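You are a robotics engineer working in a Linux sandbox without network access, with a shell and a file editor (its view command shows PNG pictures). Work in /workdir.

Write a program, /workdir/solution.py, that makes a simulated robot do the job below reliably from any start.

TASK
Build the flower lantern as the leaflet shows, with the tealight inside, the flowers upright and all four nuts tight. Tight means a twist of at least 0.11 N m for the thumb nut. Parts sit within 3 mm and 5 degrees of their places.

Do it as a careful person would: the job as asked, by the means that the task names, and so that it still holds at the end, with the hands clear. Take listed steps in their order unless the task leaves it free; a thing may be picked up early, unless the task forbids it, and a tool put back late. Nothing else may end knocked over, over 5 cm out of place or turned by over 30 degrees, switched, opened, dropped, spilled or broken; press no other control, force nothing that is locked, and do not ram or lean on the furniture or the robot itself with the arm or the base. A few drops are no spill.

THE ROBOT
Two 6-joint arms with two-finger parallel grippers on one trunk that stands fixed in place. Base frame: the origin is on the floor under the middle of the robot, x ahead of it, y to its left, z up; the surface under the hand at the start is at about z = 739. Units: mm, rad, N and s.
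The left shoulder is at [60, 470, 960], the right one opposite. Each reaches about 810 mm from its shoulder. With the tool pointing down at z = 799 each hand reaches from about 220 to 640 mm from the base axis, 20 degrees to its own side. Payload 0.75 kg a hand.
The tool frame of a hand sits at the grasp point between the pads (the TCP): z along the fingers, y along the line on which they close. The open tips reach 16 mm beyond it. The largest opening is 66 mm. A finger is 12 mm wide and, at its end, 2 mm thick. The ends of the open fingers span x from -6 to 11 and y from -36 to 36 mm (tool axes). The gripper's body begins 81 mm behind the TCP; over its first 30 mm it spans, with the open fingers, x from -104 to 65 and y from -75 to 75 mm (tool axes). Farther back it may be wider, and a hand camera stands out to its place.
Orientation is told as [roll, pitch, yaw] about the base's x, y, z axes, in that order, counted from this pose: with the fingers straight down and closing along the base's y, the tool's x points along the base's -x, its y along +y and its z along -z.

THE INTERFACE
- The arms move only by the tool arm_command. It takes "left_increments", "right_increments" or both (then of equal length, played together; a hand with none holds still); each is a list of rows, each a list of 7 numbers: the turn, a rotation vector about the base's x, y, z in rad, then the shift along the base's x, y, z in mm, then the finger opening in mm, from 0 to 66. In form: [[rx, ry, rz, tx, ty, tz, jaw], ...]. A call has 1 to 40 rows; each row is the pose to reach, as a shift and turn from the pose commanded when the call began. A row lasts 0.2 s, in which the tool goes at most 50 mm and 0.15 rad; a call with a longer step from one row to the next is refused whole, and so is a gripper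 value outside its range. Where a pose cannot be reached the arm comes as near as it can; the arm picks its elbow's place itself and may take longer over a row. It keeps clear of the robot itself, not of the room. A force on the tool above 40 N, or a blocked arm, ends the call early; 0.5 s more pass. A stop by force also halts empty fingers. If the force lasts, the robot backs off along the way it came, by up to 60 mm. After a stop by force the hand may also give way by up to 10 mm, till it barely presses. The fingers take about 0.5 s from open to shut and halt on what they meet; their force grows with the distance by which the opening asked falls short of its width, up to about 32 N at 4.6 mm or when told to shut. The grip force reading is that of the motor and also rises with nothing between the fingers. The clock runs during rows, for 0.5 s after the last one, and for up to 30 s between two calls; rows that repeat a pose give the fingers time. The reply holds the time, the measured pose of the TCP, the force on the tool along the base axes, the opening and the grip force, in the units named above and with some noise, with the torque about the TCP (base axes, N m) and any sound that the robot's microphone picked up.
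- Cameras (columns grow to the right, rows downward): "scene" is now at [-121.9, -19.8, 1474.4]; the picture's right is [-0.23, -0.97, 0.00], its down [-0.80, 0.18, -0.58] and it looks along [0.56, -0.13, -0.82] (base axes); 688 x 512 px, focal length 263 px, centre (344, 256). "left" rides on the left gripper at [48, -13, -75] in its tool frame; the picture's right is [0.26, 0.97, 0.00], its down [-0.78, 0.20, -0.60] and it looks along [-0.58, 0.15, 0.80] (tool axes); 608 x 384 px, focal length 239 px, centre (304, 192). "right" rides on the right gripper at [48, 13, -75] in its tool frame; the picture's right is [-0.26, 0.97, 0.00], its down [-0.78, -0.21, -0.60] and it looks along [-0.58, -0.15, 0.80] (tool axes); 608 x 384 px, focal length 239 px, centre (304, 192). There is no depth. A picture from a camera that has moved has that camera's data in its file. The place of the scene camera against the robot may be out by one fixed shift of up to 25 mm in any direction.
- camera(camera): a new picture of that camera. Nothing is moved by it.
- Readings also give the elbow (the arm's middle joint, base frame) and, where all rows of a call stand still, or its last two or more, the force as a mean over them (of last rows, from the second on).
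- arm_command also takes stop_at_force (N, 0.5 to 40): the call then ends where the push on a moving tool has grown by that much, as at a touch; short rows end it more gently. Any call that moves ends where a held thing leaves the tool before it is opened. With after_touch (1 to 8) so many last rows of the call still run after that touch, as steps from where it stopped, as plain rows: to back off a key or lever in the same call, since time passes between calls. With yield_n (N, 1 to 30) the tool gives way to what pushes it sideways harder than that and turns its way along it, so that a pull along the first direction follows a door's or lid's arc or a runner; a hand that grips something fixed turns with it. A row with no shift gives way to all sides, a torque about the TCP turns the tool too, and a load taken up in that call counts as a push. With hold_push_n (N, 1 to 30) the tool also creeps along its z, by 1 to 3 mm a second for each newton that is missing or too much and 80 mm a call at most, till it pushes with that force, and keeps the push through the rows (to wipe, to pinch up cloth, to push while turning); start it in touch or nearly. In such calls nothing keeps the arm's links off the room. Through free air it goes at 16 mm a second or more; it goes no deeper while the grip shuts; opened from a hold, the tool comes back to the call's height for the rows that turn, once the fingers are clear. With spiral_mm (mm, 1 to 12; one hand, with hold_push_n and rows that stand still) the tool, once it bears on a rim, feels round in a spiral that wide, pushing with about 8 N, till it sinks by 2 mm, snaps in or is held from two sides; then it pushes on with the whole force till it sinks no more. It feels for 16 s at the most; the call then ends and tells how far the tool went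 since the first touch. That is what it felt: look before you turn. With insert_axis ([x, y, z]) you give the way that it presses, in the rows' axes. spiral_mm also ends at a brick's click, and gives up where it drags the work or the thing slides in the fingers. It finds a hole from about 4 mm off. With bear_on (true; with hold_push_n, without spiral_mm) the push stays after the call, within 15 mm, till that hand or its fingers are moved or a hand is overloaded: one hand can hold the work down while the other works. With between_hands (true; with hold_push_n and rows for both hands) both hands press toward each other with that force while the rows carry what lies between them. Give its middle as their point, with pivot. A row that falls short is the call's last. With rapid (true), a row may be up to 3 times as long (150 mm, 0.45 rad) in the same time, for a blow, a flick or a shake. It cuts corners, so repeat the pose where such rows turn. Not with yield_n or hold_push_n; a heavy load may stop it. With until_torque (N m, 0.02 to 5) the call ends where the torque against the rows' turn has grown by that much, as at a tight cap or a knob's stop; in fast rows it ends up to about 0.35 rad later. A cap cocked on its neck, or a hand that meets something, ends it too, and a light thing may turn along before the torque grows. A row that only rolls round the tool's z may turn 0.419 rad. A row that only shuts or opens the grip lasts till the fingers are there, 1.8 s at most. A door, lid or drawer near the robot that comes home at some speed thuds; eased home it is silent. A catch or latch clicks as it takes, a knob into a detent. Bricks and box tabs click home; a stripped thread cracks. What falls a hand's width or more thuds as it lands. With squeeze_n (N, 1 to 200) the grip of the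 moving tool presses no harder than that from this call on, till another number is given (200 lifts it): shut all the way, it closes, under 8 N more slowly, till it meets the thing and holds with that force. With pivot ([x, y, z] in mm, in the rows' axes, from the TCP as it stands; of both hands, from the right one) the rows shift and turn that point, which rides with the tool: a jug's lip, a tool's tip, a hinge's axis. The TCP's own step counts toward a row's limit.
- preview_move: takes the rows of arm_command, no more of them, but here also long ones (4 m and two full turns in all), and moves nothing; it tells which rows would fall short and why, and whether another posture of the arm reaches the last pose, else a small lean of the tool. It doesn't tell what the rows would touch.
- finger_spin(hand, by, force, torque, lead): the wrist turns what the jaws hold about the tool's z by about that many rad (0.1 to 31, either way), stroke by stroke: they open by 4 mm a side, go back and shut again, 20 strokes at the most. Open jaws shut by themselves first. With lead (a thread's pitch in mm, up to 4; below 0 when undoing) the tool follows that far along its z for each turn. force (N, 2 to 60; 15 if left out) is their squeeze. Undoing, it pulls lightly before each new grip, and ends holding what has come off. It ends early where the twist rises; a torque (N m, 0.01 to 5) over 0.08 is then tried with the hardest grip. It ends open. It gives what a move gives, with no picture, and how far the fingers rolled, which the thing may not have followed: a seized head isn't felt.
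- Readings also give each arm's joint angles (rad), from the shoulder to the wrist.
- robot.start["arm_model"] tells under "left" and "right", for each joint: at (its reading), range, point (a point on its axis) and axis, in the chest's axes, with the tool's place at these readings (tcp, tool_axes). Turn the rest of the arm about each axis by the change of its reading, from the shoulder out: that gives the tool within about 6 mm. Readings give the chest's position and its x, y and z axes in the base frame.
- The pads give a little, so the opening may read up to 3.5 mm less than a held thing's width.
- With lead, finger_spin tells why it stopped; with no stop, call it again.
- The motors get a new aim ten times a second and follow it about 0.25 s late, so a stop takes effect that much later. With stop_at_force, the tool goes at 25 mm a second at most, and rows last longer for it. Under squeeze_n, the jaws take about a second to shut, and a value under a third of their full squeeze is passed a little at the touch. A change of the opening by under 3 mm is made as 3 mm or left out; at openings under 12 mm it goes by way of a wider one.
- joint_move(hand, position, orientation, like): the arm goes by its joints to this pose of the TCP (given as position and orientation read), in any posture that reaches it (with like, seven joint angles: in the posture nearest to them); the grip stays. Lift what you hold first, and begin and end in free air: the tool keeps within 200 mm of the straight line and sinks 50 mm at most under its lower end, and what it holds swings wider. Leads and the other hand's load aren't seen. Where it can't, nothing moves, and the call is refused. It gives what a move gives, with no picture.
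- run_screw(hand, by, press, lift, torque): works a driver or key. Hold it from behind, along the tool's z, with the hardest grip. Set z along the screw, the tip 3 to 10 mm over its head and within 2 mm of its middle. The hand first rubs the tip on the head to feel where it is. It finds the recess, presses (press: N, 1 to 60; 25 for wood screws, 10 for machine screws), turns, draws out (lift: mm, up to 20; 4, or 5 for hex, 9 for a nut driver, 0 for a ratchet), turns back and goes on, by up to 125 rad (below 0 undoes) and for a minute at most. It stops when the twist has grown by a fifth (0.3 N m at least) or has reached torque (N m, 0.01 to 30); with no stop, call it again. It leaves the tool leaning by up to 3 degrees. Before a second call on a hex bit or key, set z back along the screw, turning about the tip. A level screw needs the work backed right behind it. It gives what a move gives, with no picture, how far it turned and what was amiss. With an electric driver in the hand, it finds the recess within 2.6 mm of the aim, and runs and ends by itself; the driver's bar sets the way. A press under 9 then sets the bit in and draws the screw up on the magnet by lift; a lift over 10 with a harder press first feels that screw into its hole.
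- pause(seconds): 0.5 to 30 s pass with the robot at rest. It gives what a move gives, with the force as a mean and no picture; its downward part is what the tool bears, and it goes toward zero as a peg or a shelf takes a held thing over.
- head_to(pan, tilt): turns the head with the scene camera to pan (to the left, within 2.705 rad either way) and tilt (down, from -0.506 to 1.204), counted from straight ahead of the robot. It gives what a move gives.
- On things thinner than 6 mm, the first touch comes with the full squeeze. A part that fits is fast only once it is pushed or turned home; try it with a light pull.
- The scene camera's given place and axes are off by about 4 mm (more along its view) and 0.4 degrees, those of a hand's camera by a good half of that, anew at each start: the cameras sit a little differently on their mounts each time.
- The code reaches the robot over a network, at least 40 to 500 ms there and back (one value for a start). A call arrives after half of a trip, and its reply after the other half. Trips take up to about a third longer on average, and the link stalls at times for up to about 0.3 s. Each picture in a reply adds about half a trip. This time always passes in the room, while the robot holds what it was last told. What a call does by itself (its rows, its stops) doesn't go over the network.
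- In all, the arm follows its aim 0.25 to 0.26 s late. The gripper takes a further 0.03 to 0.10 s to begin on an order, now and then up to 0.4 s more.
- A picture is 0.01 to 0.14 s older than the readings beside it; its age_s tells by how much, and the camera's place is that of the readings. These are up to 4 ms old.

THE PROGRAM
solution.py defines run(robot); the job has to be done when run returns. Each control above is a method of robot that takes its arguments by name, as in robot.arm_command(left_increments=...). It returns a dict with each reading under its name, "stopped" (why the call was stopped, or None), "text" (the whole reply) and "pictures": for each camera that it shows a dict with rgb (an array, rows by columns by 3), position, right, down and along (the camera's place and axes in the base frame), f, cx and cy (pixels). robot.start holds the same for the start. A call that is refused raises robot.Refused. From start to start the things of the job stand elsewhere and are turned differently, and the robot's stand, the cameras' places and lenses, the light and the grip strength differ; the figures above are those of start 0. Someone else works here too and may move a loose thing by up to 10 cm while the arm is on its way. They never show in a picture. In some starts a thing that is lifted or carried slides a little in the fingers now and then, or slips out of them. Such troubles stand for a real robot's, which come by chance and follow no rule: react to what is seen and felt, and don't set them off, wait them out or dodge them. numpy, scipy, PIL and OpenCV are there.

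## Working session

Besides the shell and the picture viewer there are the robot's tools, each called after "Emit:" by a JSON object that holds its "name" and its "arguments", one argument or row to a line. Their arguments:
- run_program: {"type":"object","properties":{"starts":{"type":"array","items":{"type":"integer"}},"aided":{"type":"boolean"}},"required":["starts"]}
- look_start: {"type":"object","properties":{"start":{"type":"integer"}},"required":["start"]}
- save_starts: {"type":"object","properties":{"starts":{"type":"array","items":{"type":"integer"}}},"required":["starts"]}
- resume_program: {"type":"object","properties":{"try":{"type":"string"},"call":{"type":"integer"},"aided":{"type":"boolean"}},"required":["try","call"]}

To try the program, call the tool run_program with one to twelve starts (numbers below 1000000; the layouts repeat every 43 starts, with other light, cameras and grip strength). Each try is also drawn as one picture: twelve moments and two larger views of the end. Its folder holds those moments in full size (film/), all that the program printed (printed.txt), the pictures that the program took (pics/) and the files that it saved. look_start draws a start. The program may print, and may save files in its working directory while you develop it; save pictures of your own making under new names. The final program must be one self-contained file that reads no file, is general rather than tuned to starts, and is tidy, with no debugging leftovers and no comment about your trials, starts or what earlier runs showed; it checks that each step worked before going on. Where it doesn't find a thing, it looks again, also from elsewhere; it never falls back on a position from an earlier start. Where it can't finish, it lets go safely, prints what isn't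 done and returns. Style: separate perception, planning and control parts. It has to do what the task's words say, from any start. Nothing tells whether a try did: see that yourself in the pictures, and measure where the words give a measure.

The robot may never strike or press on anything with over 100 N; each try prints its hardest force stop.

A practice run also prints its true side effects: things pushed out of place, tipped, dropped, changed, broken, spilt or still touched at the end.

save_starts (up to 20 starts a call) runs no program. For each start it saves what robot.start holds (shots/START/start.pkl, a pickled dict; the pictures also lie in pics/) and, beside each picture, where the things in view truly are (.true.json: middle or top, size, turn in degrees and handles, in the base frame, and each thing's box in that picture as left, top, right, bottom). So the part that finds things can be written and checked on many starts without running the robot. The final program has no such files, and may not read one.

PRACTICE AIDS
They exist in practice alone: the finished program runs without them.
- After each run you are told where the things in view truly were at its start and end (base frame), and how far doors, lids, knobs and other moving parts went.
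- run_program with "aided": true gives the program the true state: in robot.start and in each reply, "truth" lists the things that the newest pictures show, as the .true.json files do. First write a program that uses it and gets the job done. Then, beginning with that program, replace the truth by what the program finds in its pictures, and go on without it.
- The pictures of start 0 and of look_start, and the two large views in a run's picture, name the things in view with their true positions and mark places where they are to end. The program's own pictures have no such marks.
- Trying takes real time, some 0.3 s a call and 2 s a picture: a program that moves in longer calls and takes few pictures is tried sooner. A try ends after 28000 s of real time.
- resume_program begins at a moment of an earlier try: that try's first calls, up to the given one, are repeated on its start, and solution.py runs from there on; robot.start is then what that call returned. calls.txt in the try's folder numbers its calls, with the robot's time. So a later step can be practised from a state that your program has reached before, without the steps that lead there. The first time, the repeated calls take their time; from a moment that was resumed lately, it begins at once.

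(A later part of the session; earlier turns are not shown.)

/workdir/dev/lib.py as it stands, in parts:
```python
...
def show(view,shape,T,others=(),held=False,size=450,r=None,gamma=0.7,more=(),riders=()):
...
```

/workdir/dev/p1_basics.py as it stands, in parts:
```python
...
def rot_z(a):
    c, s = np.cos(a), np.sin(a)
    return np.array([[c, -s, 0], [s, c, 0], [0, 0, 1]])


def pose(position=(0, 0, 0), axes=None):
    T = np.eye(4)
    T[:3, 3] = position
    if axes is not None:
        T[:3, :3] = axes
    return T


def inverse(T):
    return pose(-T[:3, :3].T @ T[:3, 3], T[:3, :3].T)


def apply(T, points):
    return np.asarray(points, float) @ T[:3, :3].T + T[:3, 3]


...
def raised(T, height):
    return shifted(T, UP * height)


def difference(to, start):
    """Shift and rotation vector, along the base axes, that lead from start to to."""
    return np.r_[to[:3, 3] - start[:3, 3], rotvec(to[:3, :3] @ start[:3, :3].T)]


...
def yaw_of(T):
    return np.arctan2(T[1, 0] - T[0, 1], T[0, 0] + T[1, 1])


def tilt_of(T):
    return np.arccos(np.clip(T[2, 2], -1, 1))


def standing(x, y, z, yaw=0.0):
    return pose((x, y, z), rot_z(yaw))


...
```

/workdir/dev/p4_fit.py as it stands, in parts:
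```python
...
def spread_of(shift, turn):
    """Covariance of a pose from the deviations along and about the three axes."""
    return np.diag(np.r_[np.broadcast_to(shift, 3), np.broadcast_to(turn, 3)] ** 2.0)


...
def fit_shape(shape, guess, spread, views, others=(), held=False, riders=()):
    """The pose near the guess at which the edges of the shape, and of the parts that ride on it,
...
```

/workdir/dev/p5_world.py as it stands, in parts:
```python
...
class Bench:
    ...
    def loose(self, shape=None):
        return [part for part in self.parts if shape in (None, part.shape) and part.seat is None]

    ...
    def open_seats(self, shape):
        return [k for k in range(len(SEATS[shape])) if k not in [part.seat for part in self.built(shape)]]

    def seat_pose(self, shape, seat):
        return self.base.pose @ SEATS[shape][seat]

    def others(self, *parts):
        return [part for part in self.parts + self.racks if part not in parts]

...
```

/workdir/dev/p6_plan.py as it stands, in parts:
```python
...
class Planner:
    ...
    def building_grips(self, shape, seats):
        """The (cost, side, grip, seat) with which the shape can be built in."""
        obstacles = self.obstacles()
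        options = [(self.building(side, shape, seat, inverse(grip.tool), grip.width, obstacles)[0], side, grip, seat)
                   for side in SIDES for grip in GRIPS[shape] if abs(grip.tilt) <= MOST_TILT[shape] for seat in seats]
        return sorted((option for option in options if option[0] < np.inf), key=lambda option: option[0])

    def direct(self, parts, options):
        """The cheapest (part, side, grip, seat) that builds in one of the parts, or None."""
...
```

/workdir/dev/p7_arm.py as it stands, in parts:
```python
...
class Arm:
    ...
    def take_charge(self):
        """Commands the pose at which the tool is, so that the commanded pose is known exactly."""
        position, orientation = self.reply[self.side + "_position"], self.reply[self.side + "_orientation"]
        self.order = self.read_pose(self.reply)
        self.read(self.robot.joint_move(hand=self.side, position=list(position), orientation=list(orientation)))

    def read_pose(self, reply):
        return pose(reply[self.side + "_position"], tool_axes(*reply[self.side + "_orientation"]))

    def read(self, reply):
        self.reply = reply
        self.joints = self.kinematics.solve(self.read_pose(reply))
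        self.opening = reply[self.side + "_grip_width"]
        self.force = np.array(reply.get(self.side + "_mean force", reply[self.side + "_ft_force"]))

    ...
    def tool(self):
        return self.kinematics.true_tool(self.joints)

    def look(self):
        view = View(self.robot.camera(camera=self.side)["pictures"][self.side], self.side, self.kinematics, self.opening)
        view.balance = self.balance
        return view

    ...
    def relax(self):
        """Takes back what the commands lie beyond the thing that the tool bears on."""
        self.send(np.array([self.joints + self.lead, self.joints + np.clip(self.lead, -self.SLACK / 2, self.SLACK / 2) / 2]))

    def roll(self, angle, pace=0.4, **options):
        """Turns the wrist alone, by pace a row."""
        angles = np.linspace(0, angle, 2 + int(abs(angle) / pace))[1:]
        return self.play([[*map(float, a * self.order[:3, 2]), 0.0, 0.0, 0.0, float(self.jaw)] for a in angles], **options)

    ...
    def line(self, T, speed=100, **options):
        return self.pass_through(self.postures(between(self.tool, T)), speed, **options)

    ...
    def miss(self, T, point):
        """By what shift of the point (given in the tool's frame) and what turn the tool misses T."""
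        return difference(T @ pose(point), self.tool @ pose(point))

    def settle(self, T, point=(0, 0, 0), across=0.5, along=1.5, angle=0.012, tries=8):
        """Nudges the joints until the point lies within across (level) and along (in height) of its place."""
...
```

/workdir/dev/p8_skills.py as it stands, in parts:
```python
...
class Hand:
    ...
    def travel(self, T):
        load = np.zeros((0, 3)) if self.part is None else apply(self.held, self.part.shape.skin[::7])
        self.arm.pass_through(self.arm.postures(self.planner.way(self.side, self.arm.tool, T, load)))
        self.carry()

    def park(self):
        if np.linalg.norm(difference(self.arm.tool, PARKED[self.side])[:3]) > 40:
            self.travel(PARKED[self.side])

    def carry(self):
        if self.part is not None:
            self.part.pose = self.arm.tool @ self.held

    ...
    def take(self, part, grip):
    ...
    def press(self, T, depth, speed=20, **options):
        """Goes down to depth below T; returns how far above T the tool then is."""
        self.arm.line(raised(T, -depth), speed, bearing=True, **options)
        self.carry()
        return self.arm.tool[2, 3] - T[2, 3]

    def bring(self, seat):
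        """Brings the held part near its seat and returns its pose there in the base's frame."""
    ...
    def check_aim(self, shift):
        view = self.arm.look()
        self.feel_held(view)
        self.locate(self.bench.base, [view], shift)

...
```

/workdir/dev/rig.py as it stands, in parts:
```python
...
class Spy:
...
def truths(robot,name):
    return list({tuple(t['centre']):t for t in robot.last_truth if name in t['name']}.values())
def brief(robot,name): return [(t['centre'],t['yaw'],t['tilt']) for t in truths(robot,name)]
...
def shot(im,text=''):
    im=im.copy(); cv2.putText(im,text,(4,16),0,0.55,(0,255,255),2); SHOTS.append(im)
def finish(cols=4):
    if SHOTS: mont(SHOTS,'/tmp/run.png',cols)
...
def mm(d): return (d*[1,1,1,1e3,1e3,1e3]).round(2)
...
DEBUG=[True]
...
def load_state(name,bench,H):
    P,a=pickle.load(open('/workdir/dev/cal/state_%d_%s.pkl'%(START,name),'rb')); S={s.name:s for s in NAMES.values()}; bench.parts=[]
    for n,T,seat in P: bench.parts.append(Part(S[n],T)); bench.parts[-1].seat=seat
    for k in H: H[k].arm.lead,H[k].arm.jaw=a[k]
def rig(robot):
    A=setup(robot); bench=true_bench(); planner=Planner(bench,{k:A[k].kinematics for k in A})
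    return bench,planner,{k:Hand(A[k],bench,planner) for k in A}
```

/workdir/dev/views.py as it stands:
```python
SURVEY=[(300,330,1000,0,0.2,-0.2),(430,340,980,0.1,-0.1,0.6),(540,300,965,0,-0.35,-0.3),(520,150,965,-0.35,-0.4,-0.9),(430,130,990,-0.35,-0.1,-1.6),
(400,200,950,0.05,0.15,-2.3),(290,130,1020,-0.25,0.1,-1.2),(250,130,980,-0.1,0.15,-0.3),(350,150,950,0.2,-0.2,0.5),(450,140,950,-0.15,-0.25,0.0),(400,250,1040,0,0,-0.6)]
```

```bash
cd /workdir; cat runs/027_start3/printed.txt | cut -c1-230 | head -70
```

```text
180.3 [ 0.4  -0.8   4.4  -9.82 -6.9   0.  ]
181.2 [0. 0. 0. 0. 0. 0.]
   locate nut (336.91 -200.02 750.74 yaw -39.00 tilt 0.02) [-0.09 -1.02  0.34 -0.39  0.16 -0.  ] 0.86 323
   at grip [ 0.87 -0.32  0.57  0.77  4.79 -3.07]
   width 18.2
   gripped [ 0.58  0.31  0.21 -0.05  4.59 -0.18] 0.90 189
   held [-0.09 -0.02  0.09 -0.41  1.86 -0.45] 0.94 189
   held [ 0.05  0.04 -0.14 -0.75  1.4  -0.66] 0.83 189
   locate base (305.98 -18.18 751.47 yaw -99.51 tilt 0.28) [-0.22 -1.14  0.57 -2.62  5.89  4.73] 0.87 1307
   held [ 0.07 -0.01 -0.11  0.33  0.87 -0.49] 0.75 189
   locate base (305.88 -17.35 751.23 yaw -99.65 tilt 0.36) [-0.09  0.84 -0.24  5.64  3.31 -2.48] 0.87 324
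foot [ 0.65  0.33 17.34] joints [ 1.11  0.49  1.46  0.    1.25 -2.62]
above [ 0.86  0.97  0.34 -4.02  3.12 -5.57]
touch [-0.28 -0.86  0.66] tilt 27 [0.7 0.5 4.6] tz 0.01 lag -4 18.2 q6 -2.62 [([260.0, -49.0, 874.0], 123.0, 1)] [([306.0, -18.0, 809.0], -100.0, 0)] ['t: 215.6']
calls 29
  rolled [2.03 0.19 3.02] tilt 30 [-3.3 -3.6  2.6] tz 0.01 lag -18 16.9 q6 -1.34 ['t: 217.5']
  rolled [4.01 0.18 3.5 ] tilt 30 [-2.4  0.   3.9] tz 0.0 lag -11 16.9 q6 -0.03 ['t: 219.2']
  rolled [ 4.3  -1.11  3.88] tilt 28 [-2.2 -1.9  1.6] tz 0.02 lag -17 16.9 q6 1.27 ['t: 220.7']
  rolled [ 1.92 -1.24  4.11] tilt 27 [-0.7  0.5  0.7] tz -0.02 lag -18 16.9 q6 2.57 [([258.0, -50.0, 872.0], -152.0, 0)] [([304.0, -17.0, 809.0], -99.0, 0)] ['t: 222.3']
relaxed [ 1.92 -1.25  4.21] tilt 27 [ 0.5  5.5 -0.6] tz 0.02 lag -9 16.9 q6 2.57 ['t: 223.6']
open [ 2.02 -1.01  4.02] tilt 26 [-1.2  -2.2  -1.33] tz 0.03 lag -9 28.1 q6 2.57 ['t: 225.6']
back [-0.1  -0.36  3.71] tilt 27 [-0.2 -0.6 -1.1] tz 0.02 lag 11 28.1 q6 -2.58 [([258.0, -50.0, 872.0], -152.0, 0)] [([304.0, -17.0, 809.0], -99.0, 0)] ['t: 228.9']
shut [ 0.03 -0.37  3.41] tilt 29 [ 0.4   1.57 -0.54] tz -0.01 lag -4 18.2 q6 -2.60 ['t: 230.4']
  rolled [ 1.29 -0.25  3.4 ] tilt 28 [-0.3  1.   1.2] tz 0.0 lag -14 18.2 q6 -1.31 ['t: 232.0']
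  rolled [ 3.95 -0.78  3.07] tilt 27 [-2.4  3.7  2.4] tz 0.07 lag -18 17.9 q6 -0.01 ['t: 233.5']
  rolled [ 3.44 -1.45  2.87] tilt 27 [0.  1.9 0.2] tz -0.01 lag -15 17.9 q6 1.30 ['t: 235.1']
  rolled [ 0.22 -0.79  2.99] tilt 26 [2.2 1.7 0.1] tz 0.04 lag -14 17.2 q6 2.59 [([260.0, -53.0, 872.0], -101.0, 0)] [([305.0, -18.0, 810.0], -98.0, 0)] ['t: 236.6']
open [ 0.65 -1.31  2.88] tilt 29 [ 1.22  2.28 -0.69] tz 0.04 lag -6 28.1 q6 2.60 ['t: 238.2']
back [0.01 0.03 2.31] tilt 29 [-1.5 -2.5 -1.6] tz 0.02 lag 9 28.1 q6 -2.59 [([259.0, -52.0, 871.0], -101.0, 0)] [([304.0, -18.0, 809.0], -98.0, 0)] ['t: 241.5']
shut [-0.94 -0.3   2.19] tilt 27 [ 0.44  1.76 -0.31] tz -0.04 lag 2 17.7 q6 -2.59 ['t: 243.1']
  rolled [ 2.24 -0.15  2.1 ] tilt 32 [-0.8 -0.3  0.1] tz 0.06 lag -15 16.9 q6 -1.31 ['t: 244.7']
  rolled [ 6.64 -2.43  2.04] tilt 32 [-3.1  1.3  2.5] tz 0.04 lag -15 16.9 q6 -0.00 ['t: 246.2']
  rolled [ 7.49 -4.41  0.98] tilt 40 [-3.8  1.   0.6] tz -0.01 lag -23 16.9 q6 1.29 ['t: 247.8']
  rolled [-0.22 -1.25  1.25] tilt 27 [0.7 0.8 0.4] tz 0.03 lag -13 16.9 q6 2.59 [([260.0, -54.0, 873.0], -25.0, 1)] [([304.0, -19.0, 811.0], -98.0, 1)] ['t: 249.3']
open [-0.21 -1.25  1.25] tilt 28 [ 0.37 -0.33 -1.22] tz 0.03 lag -1 27.8 q6 2.60 ['t: 250.8']
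back [-3.97  0.36  0.07] tilt 25 [2.6 0.3 0.3] tz -0.04 lag 21 27.8 q6 -2.58 [([250.0, -26.0, 872.0], 14.0, 9)] [([305.0, 4.0, 817.0], -101.0, 9)] ['t: 254.4']
shut [-2.35 -0.36 -0.15] tilt 26 [1.99 2.34 0.52] tz 0.0 lag 6 0.0 q6 -2.59 ['t: 255.9']
  rolled [-1.37  0.16 -0.15] tilt 27 [ 0.5 -0.2 -0.6] tz 0.03 lag -8 0.0 q6 -1.31 ['t: 257.5']
  rolled [ 0.41 -0.51 -0.07] tilt 29 [ 0.4  1.5 -0.1] tz 0.02 lag -11 0.0 q6 -0.01 ['t: 259.0']
  rolled [ 0.52 -1.04 -0.17] tilt 28 [-0.6 -1.6 -0.4] tz 0.0 lag -9 0.0 q6 1.29 ['t: 260.6']
  rolled [-0.34 -1.83 -0.19] tilt 31 [1.4 1.3 0.1] tz -0.04 lag -9 0.0 q6 2.59 [([268.0, -30.0, 870.0], 7.0, 0)] [([315.0, 2.0, 809.0], -101.0, 0)] ['t: 262.1']
open [-0.04 -2.03 -0.19] tilt 31 [1.56 2.69 0.73] tz 0.0 lag 1 28.1 q6 2.60 ['t: 263.6']
back [-1.02 -0.88 -0.16] tilt 27 [ 0.   0.5 -0.7] tz 0.02 lag 9 28.1 q6 -2.59 [([250.0, -23.0, 870.0], 2.0, 0)] [([302.0, 0.0, 809.0], -111.0, 0)] ['t: 267.2']
shut [-0.92 -0.88 -0.16] tilt 27 [1.41 2.16 0.41] tz 0.01 lag 4 0.0 q6 -2.59 ['t: 268.7']
  rolled [-0.13  0.29 -0.23] tilt 27 [-1.3 -1.7  0.2] tz 0.03 lag -6 0.0 q6 -1.31 [([250.0, -23.0, 870.0], 2.0, 0)] [([302.0, 0.0, 809.0], -111.0, 0)] ['t: 270.3']
  rolled [ 0.5  -0.3  -0.47] tilt 28 [-0.3 -1.  -0.7] tz 0.03 lag -6 0.0 q6 -0.01 [([250.0, -23.0, 870.0], 2.0, 0)] [([302.0, 0.0, 809.0], -111.0, 0)] ['t: 272.4']
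  rolled [ 0.49 -1.37 -0.59] tilt 27 [ 0.  -1.9 -0.9] tz -0.02 lag -8 0.0 q6 1.29 [([250.0, -23.0, 870.0], 2.0, 0)] [([302.0, 0.0, 809.0], -111.0, 0)] ['t: 274.4']
  rolled [-0.27 -1.07 -0.77] tilt 26 [ 0.  -1.3 -0.9] tz 0.02 lag -12 0.0 q6 2.59 [([250.0, -23.0, 870.0], 2.0, 0)] [([302.0, 0.0, 809.0], -111.0, 0)] ['t: 276.3']
open [-0.18 -1.2  -0.88] tilt 28 [ 0.16  0.02 -0.01] tz 0.02 lag 0 28.1 q6 2.60 ['t: 277.8']
back [-1.43 -0.67 -0.96] tilt 27 [ 0.1  1.4 -0.4] tz -0.04 lag 14 28.1 q6 -2.59 [([250.0, -23.0, 870.0], -12.0, 0)] [([302.0, 0.0, 809.0], -111.0, 0)] ['t: 281.3']
shut [-1.23 -0.58 -0.86] tilt 27 [1.68 2.74 0.27] tz 0.0 lag 2 0.0 q6 -2.60 ['t: 282.9']
  rolled [-0.24  0.5  -0.83] tilt 26 [-1.4 -2.4  0.1] tz -0.02 lag -10 0.0 q6 -1.31 [([250.0, -23.0, 870.0], -12.0, 0)] [([302.0, 0.0, 809.0], -111.0, 0)] ['t: 284.4']
  rolled [ 0.51  0.13 -0.96] tilt 27 [0.3 0.7 0. ] tz -0.01 lag -8 0.0 q6 -0.01 [([250.0, -23.0, 870.0], -12.0, 0)] [([302.0, 0.0, 809.0], -111.0, 0)] ['t: 286.3']
  rolled [-0.03 -1.61 -1.11] tilt 30 [2.  3.  0.5] tz 0.03 lag -10 0.0 q6 1.29 [([250.0, -23.0, 870.0], -12.0, 0)] [([302.0, 0.0, 809.0], -111.0, 0)] ['t: 288.3']
  rolled [-0.14 -1.72 -0.79] tilt 30 [-0.3  0.2  0.3] tz 0.01 lag -13 0.0 q6 2.59 [([250.0, -23.0, 870.0], -12.0, 0)] [([302.0, 0.0, 809.0], -111.0, 0)] ['t: 290.2']
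open [-0.47 -2.16 -0.71] tilt 31 [0.69 1.89 0.47] tz 0.03 lag -5 28.1 q6 2.59 ['t: 291.8']
back [-1.41 -0.72 -0.77] tilt 31 [ 0.8 -0.5 -0.1] tz -0.01 lag 16 28.1 q6 -2.58 [([250.0, -23.0, 870.0], -28.0, 0)] [([302.0, 0.0, 809.0], -111.0, 0)] ['t: 295.1']
shut [-1.31 -0.72 -0.77] tilt 31 [-0.28 -1.31 -0.63] tz -0.04 lag 7 0.0 q6 -2.59 ['t: 296.6']
  rolled [-0.67 -0.19 -0.87] tilt 30 [-1.1 -2.9 -0.2] tz -0.04 lag -9 0.0 q6 -1.30 [([250.0, -23.0, 870.0], -28.0, 0)] [([302.0, 0.0, 809.0], -111.0, 0)] ['t: 298.2']
  rolled [ 0.18 -0.34 -1.08] tilt 29 [ 0.4  0.  -0.1] tz 0.02 lag -6 0.0 q6 -0.00 [([250.0, -23.0, 870.0], -28.0, 0)] [([302.0, 0.0, 809.0], -111.0, 0)] ['t: 300.1']
  rolled [ 0.04 -1.2  -1.1 ] tilt 28 [1.7 1.8 1.3] tz -0.01 lag -10 0.0 q6 1.30 [([250.0, -23.0, 870.0], -28.0, 0)] [([302.0, 0.0, 809.0], -111.0, 0)] ['t: 302.1']
  rolled [-0.28 -1.3  -1.28] tilt 28 [-2.  -2.2 -1.6] tz -0.03 lag -10 0.0 q6 2.60 [([250.0, -23.0, 870.0], -28.0, 0)] [([302.0, 0.0, 809.0], -111.0, 0)] ['t: 304.1']
open [-0.41 -1.6  -1.39] tilt 27 [-0.03 -0.57 -0.34] tz 0.04 lag 1 28.1 q6 2.61 ['t: 305.7']
back [-1.73 -0.5  -1.26] tilt 29 [-0.2  0.4  0.1] tz 0.03 lag 14 28.1 q6 -2.59 [([250.0, -23.0, 870.0], -38.0, 0)] [([302.0, 0.0, 809.0], -111.0, 0)] ['t: 309.2']
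shut [-1.84 -1.05 -1.18] tilt 31 [1.24 2.   0.47] tz -0.01 lag 3 0.0 q6 -2.60 ['t: 310.8']
  rolled [-0.44 -0.42 -1.47] tilt 33 [ 0.8  1.7 -0.4] tz -0.02 lag -8 0.0 q6 -1.31 [([250.0, -23.0, 870.0], -38.0, 0)] [([302.0, 0.0, 809.0], -111.0, 0)] ['t: 312.3']
  rolled [-0.04 -0.34 -1.49] tilt 30 [0.6 0.5 0.7] tz -0.01 lag -6 0.0 q6 -0.01 [([250.0, -23.0, 870.0], -38.0, 0)] [([302.0, 0.0, 809.0], -111.0, 0)] ['t: 314.2']
  rolled [ 0.89 -1.1  -1.6 ] tilt 30 [-0.3 -1.8 -0.5] tz -0.01 lag -7 0.0 q6 1.29 [([250.0, -23.0, 870.0], -38.0, 0)] [([302.0, 0.0, 809.0], -111.0, 0)] ['t: 316.2']
  rolled [ 0.05 -1.52 -1.79] tilt 30 [-0.3 -2.7  0.1] tz -0.02 lag -6 0.0 q6 2.59 [([250.0, -23.0, 870.0], -38.0, 0)] [([302.0, 0.0, 809.0], -111.0, 0)] ['t: 318.1']
open [-0.05 -1.72 -1.89] tilt 31 [-0.33 -0.5   0.18] tz 0.0 lag 2 28.1 q6 2.60 ['t: 319.6']
```

View /tmp/run.png

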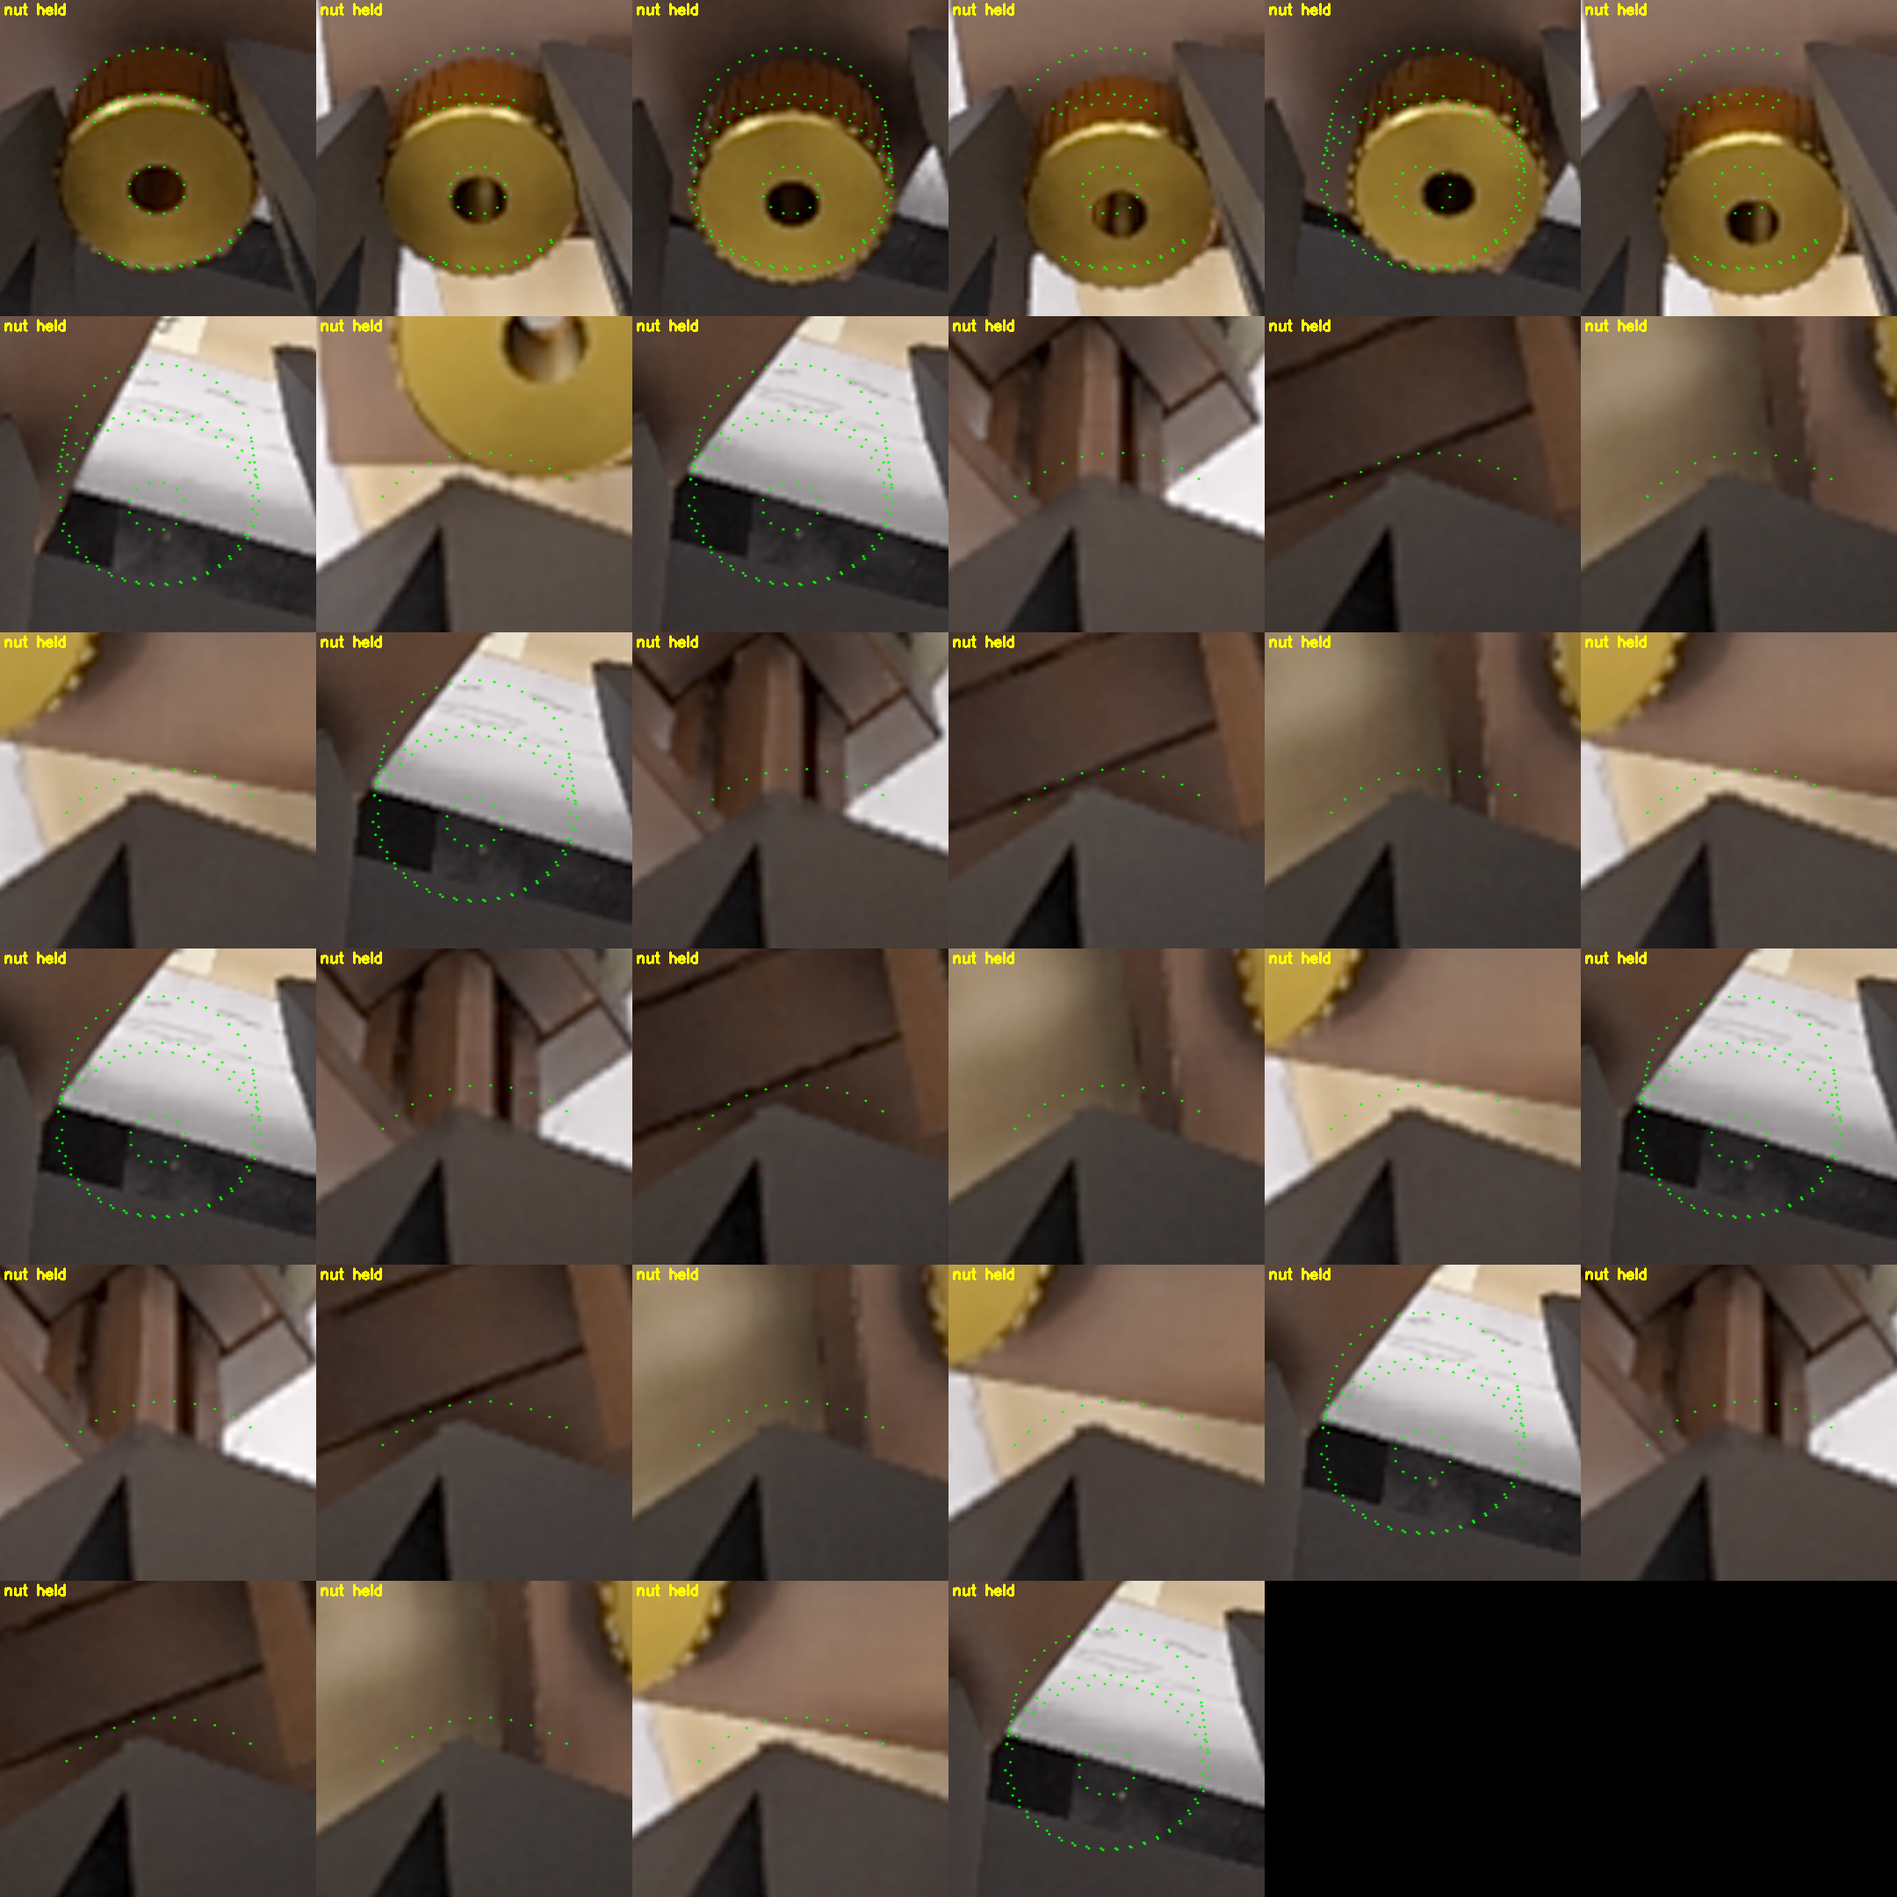

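```bash
cd /workdir; cat > solution.py <<'EOF'
exec(open('/workdir/dev/rig.py').read())
def run(robot):
    robot=Spy(robot)
    try: body(robot)
    finally: finish(6); pickle.dump(robot.log,open('log.pkl','wb'))
def body(robot):
    global log
    bench,planner,H=rig(robot); load_state('roof',bench,H)
    for h in H.values(): h.arm.take_charge()
    for n,shape in enumerate([NUT]):
        t=time.time(); opts=planner.building_grips(shape,bench.open_seats(shape)); plan=planner.direct(bench.loose(shape),opts)
        part,side,grip,seat=plan; h=H[side]; arm=h.arm
        H['left' if side=='right' else 'right'].park()
        DEBUG[0]=False
        h.take(part,grip)
        nut(robot,h,seat)
def tell(r): return [l for l in r['text'].split('\n') if not l.startswith(('left','right','chest','head'))]
def upright(T): return standing(*T[:3,3],yaw_of(T@pose((0,0,0),POINTING_DOWN)))@pose((0,0,0),POINTING_DOWN)
def nut(robot,h,seat):
    arm=h.arm; bench=h.bench; in_base=h.bring(seat); part=h.part
    R=rot_z(arm.joints[5]+2.7)@upright(arm.tool)[:3,:3]
    aim=lambda height: pose(bench.seat_pose(NUT,seat)[:3,3]+UP*(ENTRY[NUT]+height)-R@h.held[:3,3],R)
    h.travel(aim(16)); arm.line(aim(7),20); h.carry(); h.check_aim(1.0); foot=h.held[:3,3]; print('foot',foot, 'joints',arm.joints)
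    arm.line(aim(3),20); arm.settle(aim(3),foot,across=0.6,tries=5); print('above',mm(arm.miss(aim(3),foot)))
    def state(tag,look=False):
        r=arm.reply
        print(tag,apply(arm.tool,(0,0,16))-bench.seat_pose(NUT,seat)[:3,3],'tilt %.0f'%(1e3*tilt_of(arm.tool@pose((0,0,0),POINTING_DOWN))),arm.force,'tz',r[h.side+'_torque'][2],'lag %.0f'%(1e3*difference(arm.order,arm.read_pose(r))[5]),arm.opening,'q6 %.2f'%arm.joints[5],*([[(t['centre'],t['yaw'],t['tilt']) for t in truths(robot,'nut') if t['centre'][2]>800],brief(robot,'base')] if look else []),tell(r))
    print('left',h.press(aim(0),7)); state('touch')
    arm.roll(2.7-arm.joints[5]); state('rolled'); arm.relax(); h.carry(); h.part=None
    part.pose=standing(*part.pose[:3,3])
    for k in range(9):
        arm.jaw=27; arm.roll(0); V=[arm.look()]; state('open',True)
        arm.roll(-2.7-arm.joints[5]); V.append(arm.look())
        f=fit_shape(NUT,part.pose,spread_of([2,2,1],[0.002,0.002,1e-4]),V,bench.others(part)); part.pose=standing(*f.pose[:3,3])
        plate=bench.seat_pose(NUT,seat)[2,3]
        print(' nut',f.pose[:3,3],'gap %.2f'%(f.pose[2,3]-plate),'%.2f'%f.support,np.sqrt(np.diag(f.spread))[:3],'in tool',apply(inverse(arm.tool),f.pose[:3,3]))
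        for v in V: shot(show(v,NUT,f.pose,(),size=240))
        T=upright(arm.tool); T[:3,3]=[*f.pose[:2,3],plate+3.5+16]; T=T@pose((-0.5,0,0))
        n=robot.n; arm.settle(T,(0,0,12),across=0.8,along=1.0,tries=5); print(' settle',robot.n-n,mm(arm.miss(T,(0,0,12))))
        arm.jaw=0; arm.roll(0); state('shut')
        if f.pose[2,3]-plate>1.3: arm.roll(2.7-arm.joints[5]); state('  rolled')
        else:
            for j in range(6):
                arm.roll(0.9,0.2); arm.look(); state('  rolled',True)
        part.pose=raised(part.pose,-0.69)
EOF
```

```text
(no output)
```

Emit:
{"name": "resume_program", "arguments": {
  "try": "025_start3",
  "call": 118,
  "aided": true
}}

```text
start 3: the program ran to its end; ended at 387 s after 164 calls; force stops 0; side effects: ln roof is still touched; picture: runs/028_start3/film.png
truly, at the start (base frame, mm): lantern base middle [307.0, -18.0, 809.0], turned -99.0 degrees; battery tealight middle [523.0, 37.0, 769.0], turned 12.0 degrees; lantern roof middle [302.0, 166.0, 771.0], turned -19.0 degrees; grooved post middle [475.0, 255.0, 796.0], turned -90.0 degrees; flower pane middle [445.0, -140.0, 793.0], turned 0.0 degrees; grooved post middle [475.0, 183.0, 796.0], turned -90.0 degrees; flower pane middle [445.0, -196.0, 793.0], turned 0.0 degrees; grooved post middle [400.0, 255.0, 796.0], turned -90.0 degrees; flower pane middle [445.0, -252.0, 793.0], turned 0.0 degrees; grooved post middle [400.0, 183.0, 796.0], turned -90.0 degrees; flower pane middle [445.0, -308.0, 793.0], turned 0.0 degrees; thumb nut middle [337.0, -199.0, 756.0], turned -39.0 degrees; thumb nut middle [433.0, -44.0, 756.0], turned 175.0 degrees; thumb nut middle [536.0, -246.0, 752.0], turned -30.0 degrees; lantern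 making board middle [375.0, -20.0, 752.0], turned -90.0 degrees; grey silicone mat middle [478.0, -3.0, 741.0], turned 180.0 degrees
truly, at the end (base frame, mm): lantern base middle [248.0, -100.0, 809.0], turned 100.0 degrees; battery tealight middle [523.0, 37.0, 769.0], turned 12.0 degrees; lantern roof middle [247.0, -100.0, 877.0], turned -170.0 degrees; flower pane middle [445.0, -141.0, 793.0], turned 0.0 degrees; grooved post middle [215.0, -146.0, 809.0], turned 10.0 degrees; flower pane middle [445.0, -197.0, 793.0], turned 0.0 degrees; grooved post middle [280.0, -54.0, 810.0], turned 10.0 degrees; flower pane middle [445.0, -253.0, 793.0], turned 0.0 degrees; grooved post middle [202.0, -67.0, 809.0], turned 10.0 degrees; flower pane middle [444.0, -309.0, 793.0], turned 0.0 degrees; thumb nut middle [280.0, -54.0, 868.0], turned -94.0 degrees; thumb nut middle [433.0, -44.0, 756.0], turned 175.0 degrees; thumb nut middle [535.0, -246.0, 751.0], turned -27.0 degrees; lantern making board middle [375.0, -20.0, 752.0], turned -90.0 degrees; grey silicone mat middle [479.0, -3.0, 741.0], turned 180.0 degrees; lantern leaflet middle [685.0, -60.0, 874.0], turned -90.0 degrees
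.52  0.83  4.07] tilt 6 [-2.06 -3.62 -1.74] tz -0.02 lag 3 0.0 q6 -2.70 ['t: 348.6']
  rolled [-8.17  0.57  8.32] tilt 4 [-3.3 -6.1 -1.2] tz 0.02 lag -10 0.0 q6 -1.82 [([280.0, -54.0, 868.0], -92.0, 0)] [([249.0, -102.0, 809.0], 102.0, 0)] ['t: 350.4']
  rolled [-8.76  1.6  10.88] tilt 18 [-2.6 -4.6  0.2] tz 0.03 lag -6 0.0 q6 -0.92 [([280.0, -54.0, 868.0], -92.0, 0)] [([249.0, -102.0, 809.0], 102.0, 0)] ['t: 352.5']
  rolled [-8.54  2.93 10.5 ] tilt 34 [0.  0.3 0.2] tz 0.02 lag -10 0.0 q6 -0.04 [([280.0, -54.0, 868.0], -92.0, 0)] [([249.0, -102.0, 809.0], 102.0, 0)] ['t: 354.6']
  rolled [-8.76  3.3   6.25] tilt 38 [1.8 2.9 1.5] tz 0.05 lag -14 0.0 q6 0.85 [([280.0, -54.0, 868.0], -92.0, 0)] [([249.0, -102.0, 809.0], 102.0, 0)] ['t: 356.7']
  rolled [-7.5   2.    0.97] tilt 37 [ 1.7  5.4 -0.3] tz -0.02 lag -5 0.0 q6 1.75 [([280.0, -54.0, 868.0], -92.0, 0)] [([249.0, -102.0, 809.0], 102.0, 0)] ['t: 358.9']
  rolled [-7.19  2.37  0.69] tilt 19 [ 3.   6.2 -0.7] tz 0.04 lag -10 0.0 q6 2.67 [([280.0, -54.0, 868.0], -92.0, 0)] [([249.0, -102.0, 809.0], 102.0, 0)] ['t: 361.0']
open [-9.43  2.46  1.09] tilt 20 [-1.67 -1.55  0.15] tz 0.0 lag -4 26.8 q6 2.67 [([280.0, -54.0, 868.0], -92.0, 0)] [([249.0, -102.0, 809.0], 102.0, 0)] ['t: 363.3']
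 nut [246.95 -49.24 861.8 ] gap -0.67 0.03 [0.15 0.15 0.33] in tool [-5.75 -2.41 21.24]
 settle 5 [-0.18  1.58  3.02 11.08 -2.43 -3.4 ]
shut [-13.95  -0.06   0.5 ] tilt 10 [2.28 6.38 2.69] tz 0.01 lag -4 0.0 q6 -2.65 ['t: 373.6']
  rolled [-15.43  -3.06   2.69] tilt 28 [-3.4 -5.7 -0.7] tz 0.02 lag -7 0.0 q6 -1.75 [([280.0, -54.0, 868.0], -94.0, 0)] [([248.0, -100.0, 809.0], 100.0, 0)] ['t: 375.4']
  rolled [-15.2   -1.97   6.38] tilt 31 [-0.2 -0.4  1.7] tz 0.02 lag -11 0.0 q6 -0.87 [([280.0, -54.0, 868.0], -94.0, 0)] [([248.0, -100.0, 809.0], 100.0, 0)] ['t: 377.5']
  rolled [-15.49  -1.8    6.37] tilt 41 [-1.3 -2.4  0.8] tz 0.02 lag -12 0.0 q6 0.02 [([280.0, -54.0, 868.0], -94.0, 0)] [([248.0, -100.0, 809.0], 100.0, 0)] ['t: 379.6']
  rolled [-14.5    0.05   3.95] tilt 39 [1.7 3.3 2.3] tz 0.01 lag -10 0.0 q6 0.91 [([280.0, -54.0, 868.0], -94.0, 0)] [([248.0, -100.0, 809.0], 100.0, 0)] ['t: 381.7']
  rolled [-14.1    0.44   0.67] tilt 28 [3.5 5.1 3.8] tz 0.03 lag -6 0.0 q6 1.82 [([280.0, -54.0, 868.0], -94.0, 0)] [([248.0, -100.0, 809.0], 100.0, 0)] ['t: 384.0']
  rolled [-12.59   0.2    0.68] tilt 11 [1.8 4.2 0. ] tz 0.01 lag -5 0.0 q6 2.73 [([280.0, -54.0, 868.0], -94.0, 0)] [([248.0, -100.0, 809.0], 100.0, 0)] ['t: 386.2']
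```

```bash
cd /workdir; cat runs/028_start3/printed.txt | cut -c1-200 | head -60
```

```text
   locate nut (336.93 -199.96 750.79 yaw -39.00 tilt 0.03) [-0.07 -0.96  0.39 -0.28  0.46  0.02] 0.85 323
   at grip [ 0.56 -0.13  0.05  0.84  0.17  0.04]
   width 18.2
   gripped [ 0.72  0.25  0.39  0.23  4.46 -0.1 ] 0.88 189
   held [-0.11  0.02  0.08 -0.42  1.8  -0.07] 0.94 192
   held [ 0.05  0.02 -0.14 -0.97  1.45 -0.03] 0.82 192
   locate base (305.81 -18.41 751.30 yaw -99.66 tilt 0.20) [-0.38 -1.37  0.41 -1.4   5.1   2.19] 0.86 1309
   held [ 0.1  -0.03 -0.19 -0.01  0.92  0.18] 0.74 189
   locate base (305.91 -17.67 751.29 yaw -99.58 tilt 0.27) [ 0.1   0.74 -0.01  3.84  2.57  1.3 ] 0.90 292
foot [ 0.21  0.25 17.94] joints [ 1.12  0.48  1.47 -0.01  1.23 -2.69]
above [ 0.24  0.34 -0.93 -7.81  4.1   1.58]
left -1.4907972034158092
touch [-0.57 -0.95  8.45] tilt 10 [1.4 1.  2.2] tz 0.0 lag 3 18.2 q6 -2.71 ['t: 212.9']
rolled [-0.88 -1.43  6.51] tilt 4 [-0.7 -0.3  3.2] tz -0.01 lag -14 18.2 q6 2.69 ['t: 216.5']
open [-0.89 -1.43  6.61] tilt 5 [-0.1   1.   -0.99] tz 0.07 lag -3 27.3 q6 2.70 [([259.0, -51.0, 872.0], 179.0, 0)] [([305.0, -18.0, 809.0], -99.0, 0)] ['t: 218.9']
 nut [258.89 -51.91 867.26] gap 4.79 0.72 [0.04 0.05 0.09] in tool [-0.33 -1.27 18.  ]
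 settle 5 [ 0.75  1.35  2.69 11.76 -5.11 -4.37]
shut [-2.67 -2.63  0.82] tilt 11 [-1.   -3.59  4.09] tz 0.01 lag 3 18.2 q6 -2.68 ['t: 229.3']
  rolled [-1.65 -3.37  0.9 ] tilt 13 [-1.  -3.3  4.5] tz 0.02 lag -11 16.9 q6 2.69 ['t: 232.8']
open [-2.16 -3.17  1.01] tilt 13 [-1.11 -1.91 -0.51] tz 0.0 lag -4 27.0 q6 2.69 [([258.0, -52.0, 871.0], -113.0, 0)] [([305.0, -19.0, 809.0], -101.0, 0)] ['t: 234.6']
 nut [258.4  -52.08 866.5 ] gap 4.03 0.69 [0.04 0.05 0.09] in tool [-0.   -0.15 13.12]
 settle 5 [ 0.26 -1.18 -1.01 14.55 -5.38 -3.18]
shut [-2.09 -1.01  4.51] tilt 16 [-2.71 -5.9   0.12] tz 0.07 lag 2 16.9 q6 -2.68 ['t: 245.1']
  rolled [-2.27 -1.16  4.09] tilt 19 [-0.3 -1.   1.8] tz 0.01 lag -15 16.9 q6 2.69 ['t: 248.6']
open [-2.35 -1.56  4.1 ] tilt 19 [-0.08 -0.51  1.48] tz 0.02 lag -2 26.8 q6 2.70 [([258.0, -51.0, 870.0], -67.0, 0)] [([305.0, -19.0, 809.0], -101.0, 0)] ['t: 249.8']
 nut [257.62 -51.86 865.82] gap 3.35 0.69 [0.04 0.05 0.09] in tool [-0.33 -0.46 16.44]
 settle 5 [  0.64  -1.07   0.29  14.1  -10.52  -1.75]
shut [-3.45 -0.81  3.1 ] tilt 17 [0.03 0.02 0.88] tz 0.03 lag -1 16.9 q6 -2.69 ['t: 260.1']
  rolled [-4.28 -0.4   2.91] tilt 18 [-0.9 -1.8 -0.4] tz 0.03 lag -5 16.9 q6 2.70 ['t: 263.7']
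open [-4.19 -0.4   2.8 ] tilt 18 [-0.12 -0.37  0.44] tz -0.02 lag 2 26.8 q6 2.70 [([256.0, -51.0, 870.0], -23.0, 0)] [([303.0, -20.0, 809.0], -102.0, 0)] ['t: 264.9']
 nut [255.58 -51.31 864.84] gap 2.37 0.70 [0.04 0.05 0.09] in tool [-0.76 -0.43 16.14]
 settle 5 [  0.84  -1.06   0.51  18.95 -10.66  -3.1 ]
shut [-5.83  0.16  3.1 ] tilt 21 [-1.07 -2.24  0.08] tz -0.03 lag 1 16.9 q6 -2.69 ['t: 275.2']
  rolled [-6.13  0.7   3.22] tilt 19 [-1.9 -3.5  0.2] tz 0.01 lag -10 16.9 q6 2.69 ['t: 278.8']
open [-6.13  0.47  3.3 ] tilt 21 [-0.62 -1.56 -0.78] tz -0.02 lag -1 27.0 q6 2.70 [([254.0, -50.0, 869.0], 22.0, 0)] [([302.0, -20.0, 809.0], -103.0, 0)] ['t: 280.3']
 nut [253.47 -50.33 864.18] gap 1.71 0.70 [0.05 0.05 0.09] in tool [-1.48  0.06 18.04]
 settle 4 [-0.3   0.41  0.59  4.17  4.31  0.11]
shut [-7.1  -0.48  3.02] tilt 6 [ 4.15  7.51 -0.33] tz -0.01 lag 6 16.9 q6 -2.68 ['t: 289.9']
  rolled [-8.03 -0.58  3.22] tilt 5 [1.2 2.3 0.5] tz 0.05 lag -12 16.9 q6 2.68 ['t: 293.5']
open [-8.03 -0.48  3.42] tilt 5 [ 1.5   3.6  -2.13] tz -0.01 lag -2 26.8 q6 2.69 [([251.0, -49.0, 868.0], 68.0, 0)] [([300.0, -21.0, 809.0], -104.0, 0)] ['t: 294.6']
 nut [251.04 -49.94 863.38] gap 0.91 0.72 [0.05 0.05 0.1 ] in tool [-0.25 -2.41 19.3 ]
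 settle 3 [ 0.11 -0.3  -0.67 -4.67  1.25 -0.78]
shut [-10.06   0.51   4.27] tilt 4 [ 2.81  4.88 -0.51] tz 0.04 lag 4 16.9 q6 -2.69 ['t: 303.3']
  rolled [-10.65   0.2    4.07] tilt 5 [ 2.4  3.8 -0.2] tz 0.02 lag -9 16.9 q6 -1.80 [([250.0, -50.0, 868.0], 11.0, 0)] [([299.0, -21.0, 809.0], -104.0, 0)] ['t: 305.1']
  rolled [-10.64  -0.08   3.97] tilt 6 [ 2.1  3.2 -0.8] tz 0.05 lag -5 16.9 q6 -0.89 [([250.0, -50.0, 868.0], -41.0, 0)] [([298.0, -21.0, 809.0], -104.0, 0)] ['t: 307.2']
  rolled [-10.22  -0.26   3.98] tilt 7 [1.  1.5 0.2] tz 0.06 lag -9 16.9 q6 0.00 [([249.0, -51.0, 868.0], -93.0, 0)] [([298.0, -21.0, 809.0], -104.0, 0)] ['t: 309.3']
  rolled [-10.63  -0.59   4.17] tilt 6 [ 0.1 -0.7 -0.5] tz 0.04 lag -7 16.9 q6 0.90 [([248.0, -50.0, 868.0], -144.0, 0)] [([297.0, -21.0, 810.0], -104.0, 0)] ['t: 311.4']
  rolled [-10.75  -0.18   4.17] tilt 6 [ 1.3  2.6 -0.1] tz 0.05 lag -14 16.9 q6 1.80 [([248.0, -49.0, 868.0], 164.0, 0)] [([297.0, -21.0, 810.0], -105.0, 0)] ['t: 313.5']
  rolled [-11.47  -0.2    4.27] tilt 4 [-0.1  0.5  0.9] tz 0.05 lag -4 16.9 q6 2.71 [([248.0, -49.0, 868.0], 112.0, 0)] [([297.0, -21.0, 810.0], -105.0, 0)] ['t: 315.6']
open [-11.89   0.22   4.58] tilt 5 [-0.71 -0.44 -2.68] tz 0.02 lag 1 26.8 q6 2.71 [([247.0, -49.0, 868.0], 112.0, 0)] [([297.0, -21.0, 809.0], -105.0, 0)] ['t: 317.1']
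 nut [247.34 -49.77 862.34] gap -0.13 0.73 [0.04 0.05 0.1 ] in tool [-0.93 -1.28 21.22]
 settle 2 [ 0.13  0.    0.99 -9.54  2.53 -5.95]
shut [-13.59   0.4    2.61] tilt 9 [ 1.47  2.32 -0.48] tz 0.03 lag -0 17.2 q6 -2.69 ['t: 324.6']
  rolled [-15.11   0.28   2.71] tilt 8 [0.6 1.3 0.3] tz 0.21 lag -21 17.2 q6 -1.81 [([246.0, -50.0, 868.0], 59.0, 0)] [([303.0, -47.0, 809.0], -133.0, 0)] ['t: 326.3']
  rolled [-14.58   0.29   2.71] tilt 9 [1.1 2.  0.1] tz 0.18 lag -22 17.2 q6 -0.91 [([246.0, -51.0, 868.0], 7.0, 0)] [([283.0, -94.0, 809.0], 176.0, 0)] ['t: 328.4']
  rolled [-13.13  -1.26   2.99] tilt 9 [3.6 1.4 0.3] tz 0.28 lag -27 17.2 q6 -0.02 [([246.0, -52.0, 868.0], -44.0, 1)] [([243.0, -109.0, 809.0], 131.0, 1)] ['t: 330.6']
  rolled [-12.39  -1.66   3.09] tilt 11 [ 2.9  2.  -0.5] tz 0.24 lag -16 16.9 q6 0.89 [([247.0, -51.0, 868.0], -53.0, 1)] [([243.0, -108.0, 809.0], 131.0, 1)] ['t: 332.7']
  rolled [-13.75  -0.71   2.91] tilt 10 [ 1.5 -0.2  0.7] tz 0.15 lag -17 16.4 q6 1.79 [([253.0, -55.0, 868.0], -61.0, 1)] [([242.0, -111.0, 810.0], 123.0, 1)] ['t: 334.9']
  rolled [-14.16  -0.09   3.52] tilt 10 [ 0.8  2.3 -0.5] tz -0.02 lag 0 0.0 q6 2.52 [([258.0, -65.0, 868.0], -78.0, 0)] [([240.0, -118.0, 809.0], 116.0, 0)] ['t: 336.8', 'stopped in row 5 (right hand)
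open [-13.84  -0.1    3.72] tilt 11 [-0.71 -1.49 -0.45] tz -0.03 lag 3 27.0 q6 2.53 [([258.0, -65.0, 868.0], -78.0, 0)] [([240.0, -118.0, 809.0], 116.0, 0)] ['t: 338.3']
```

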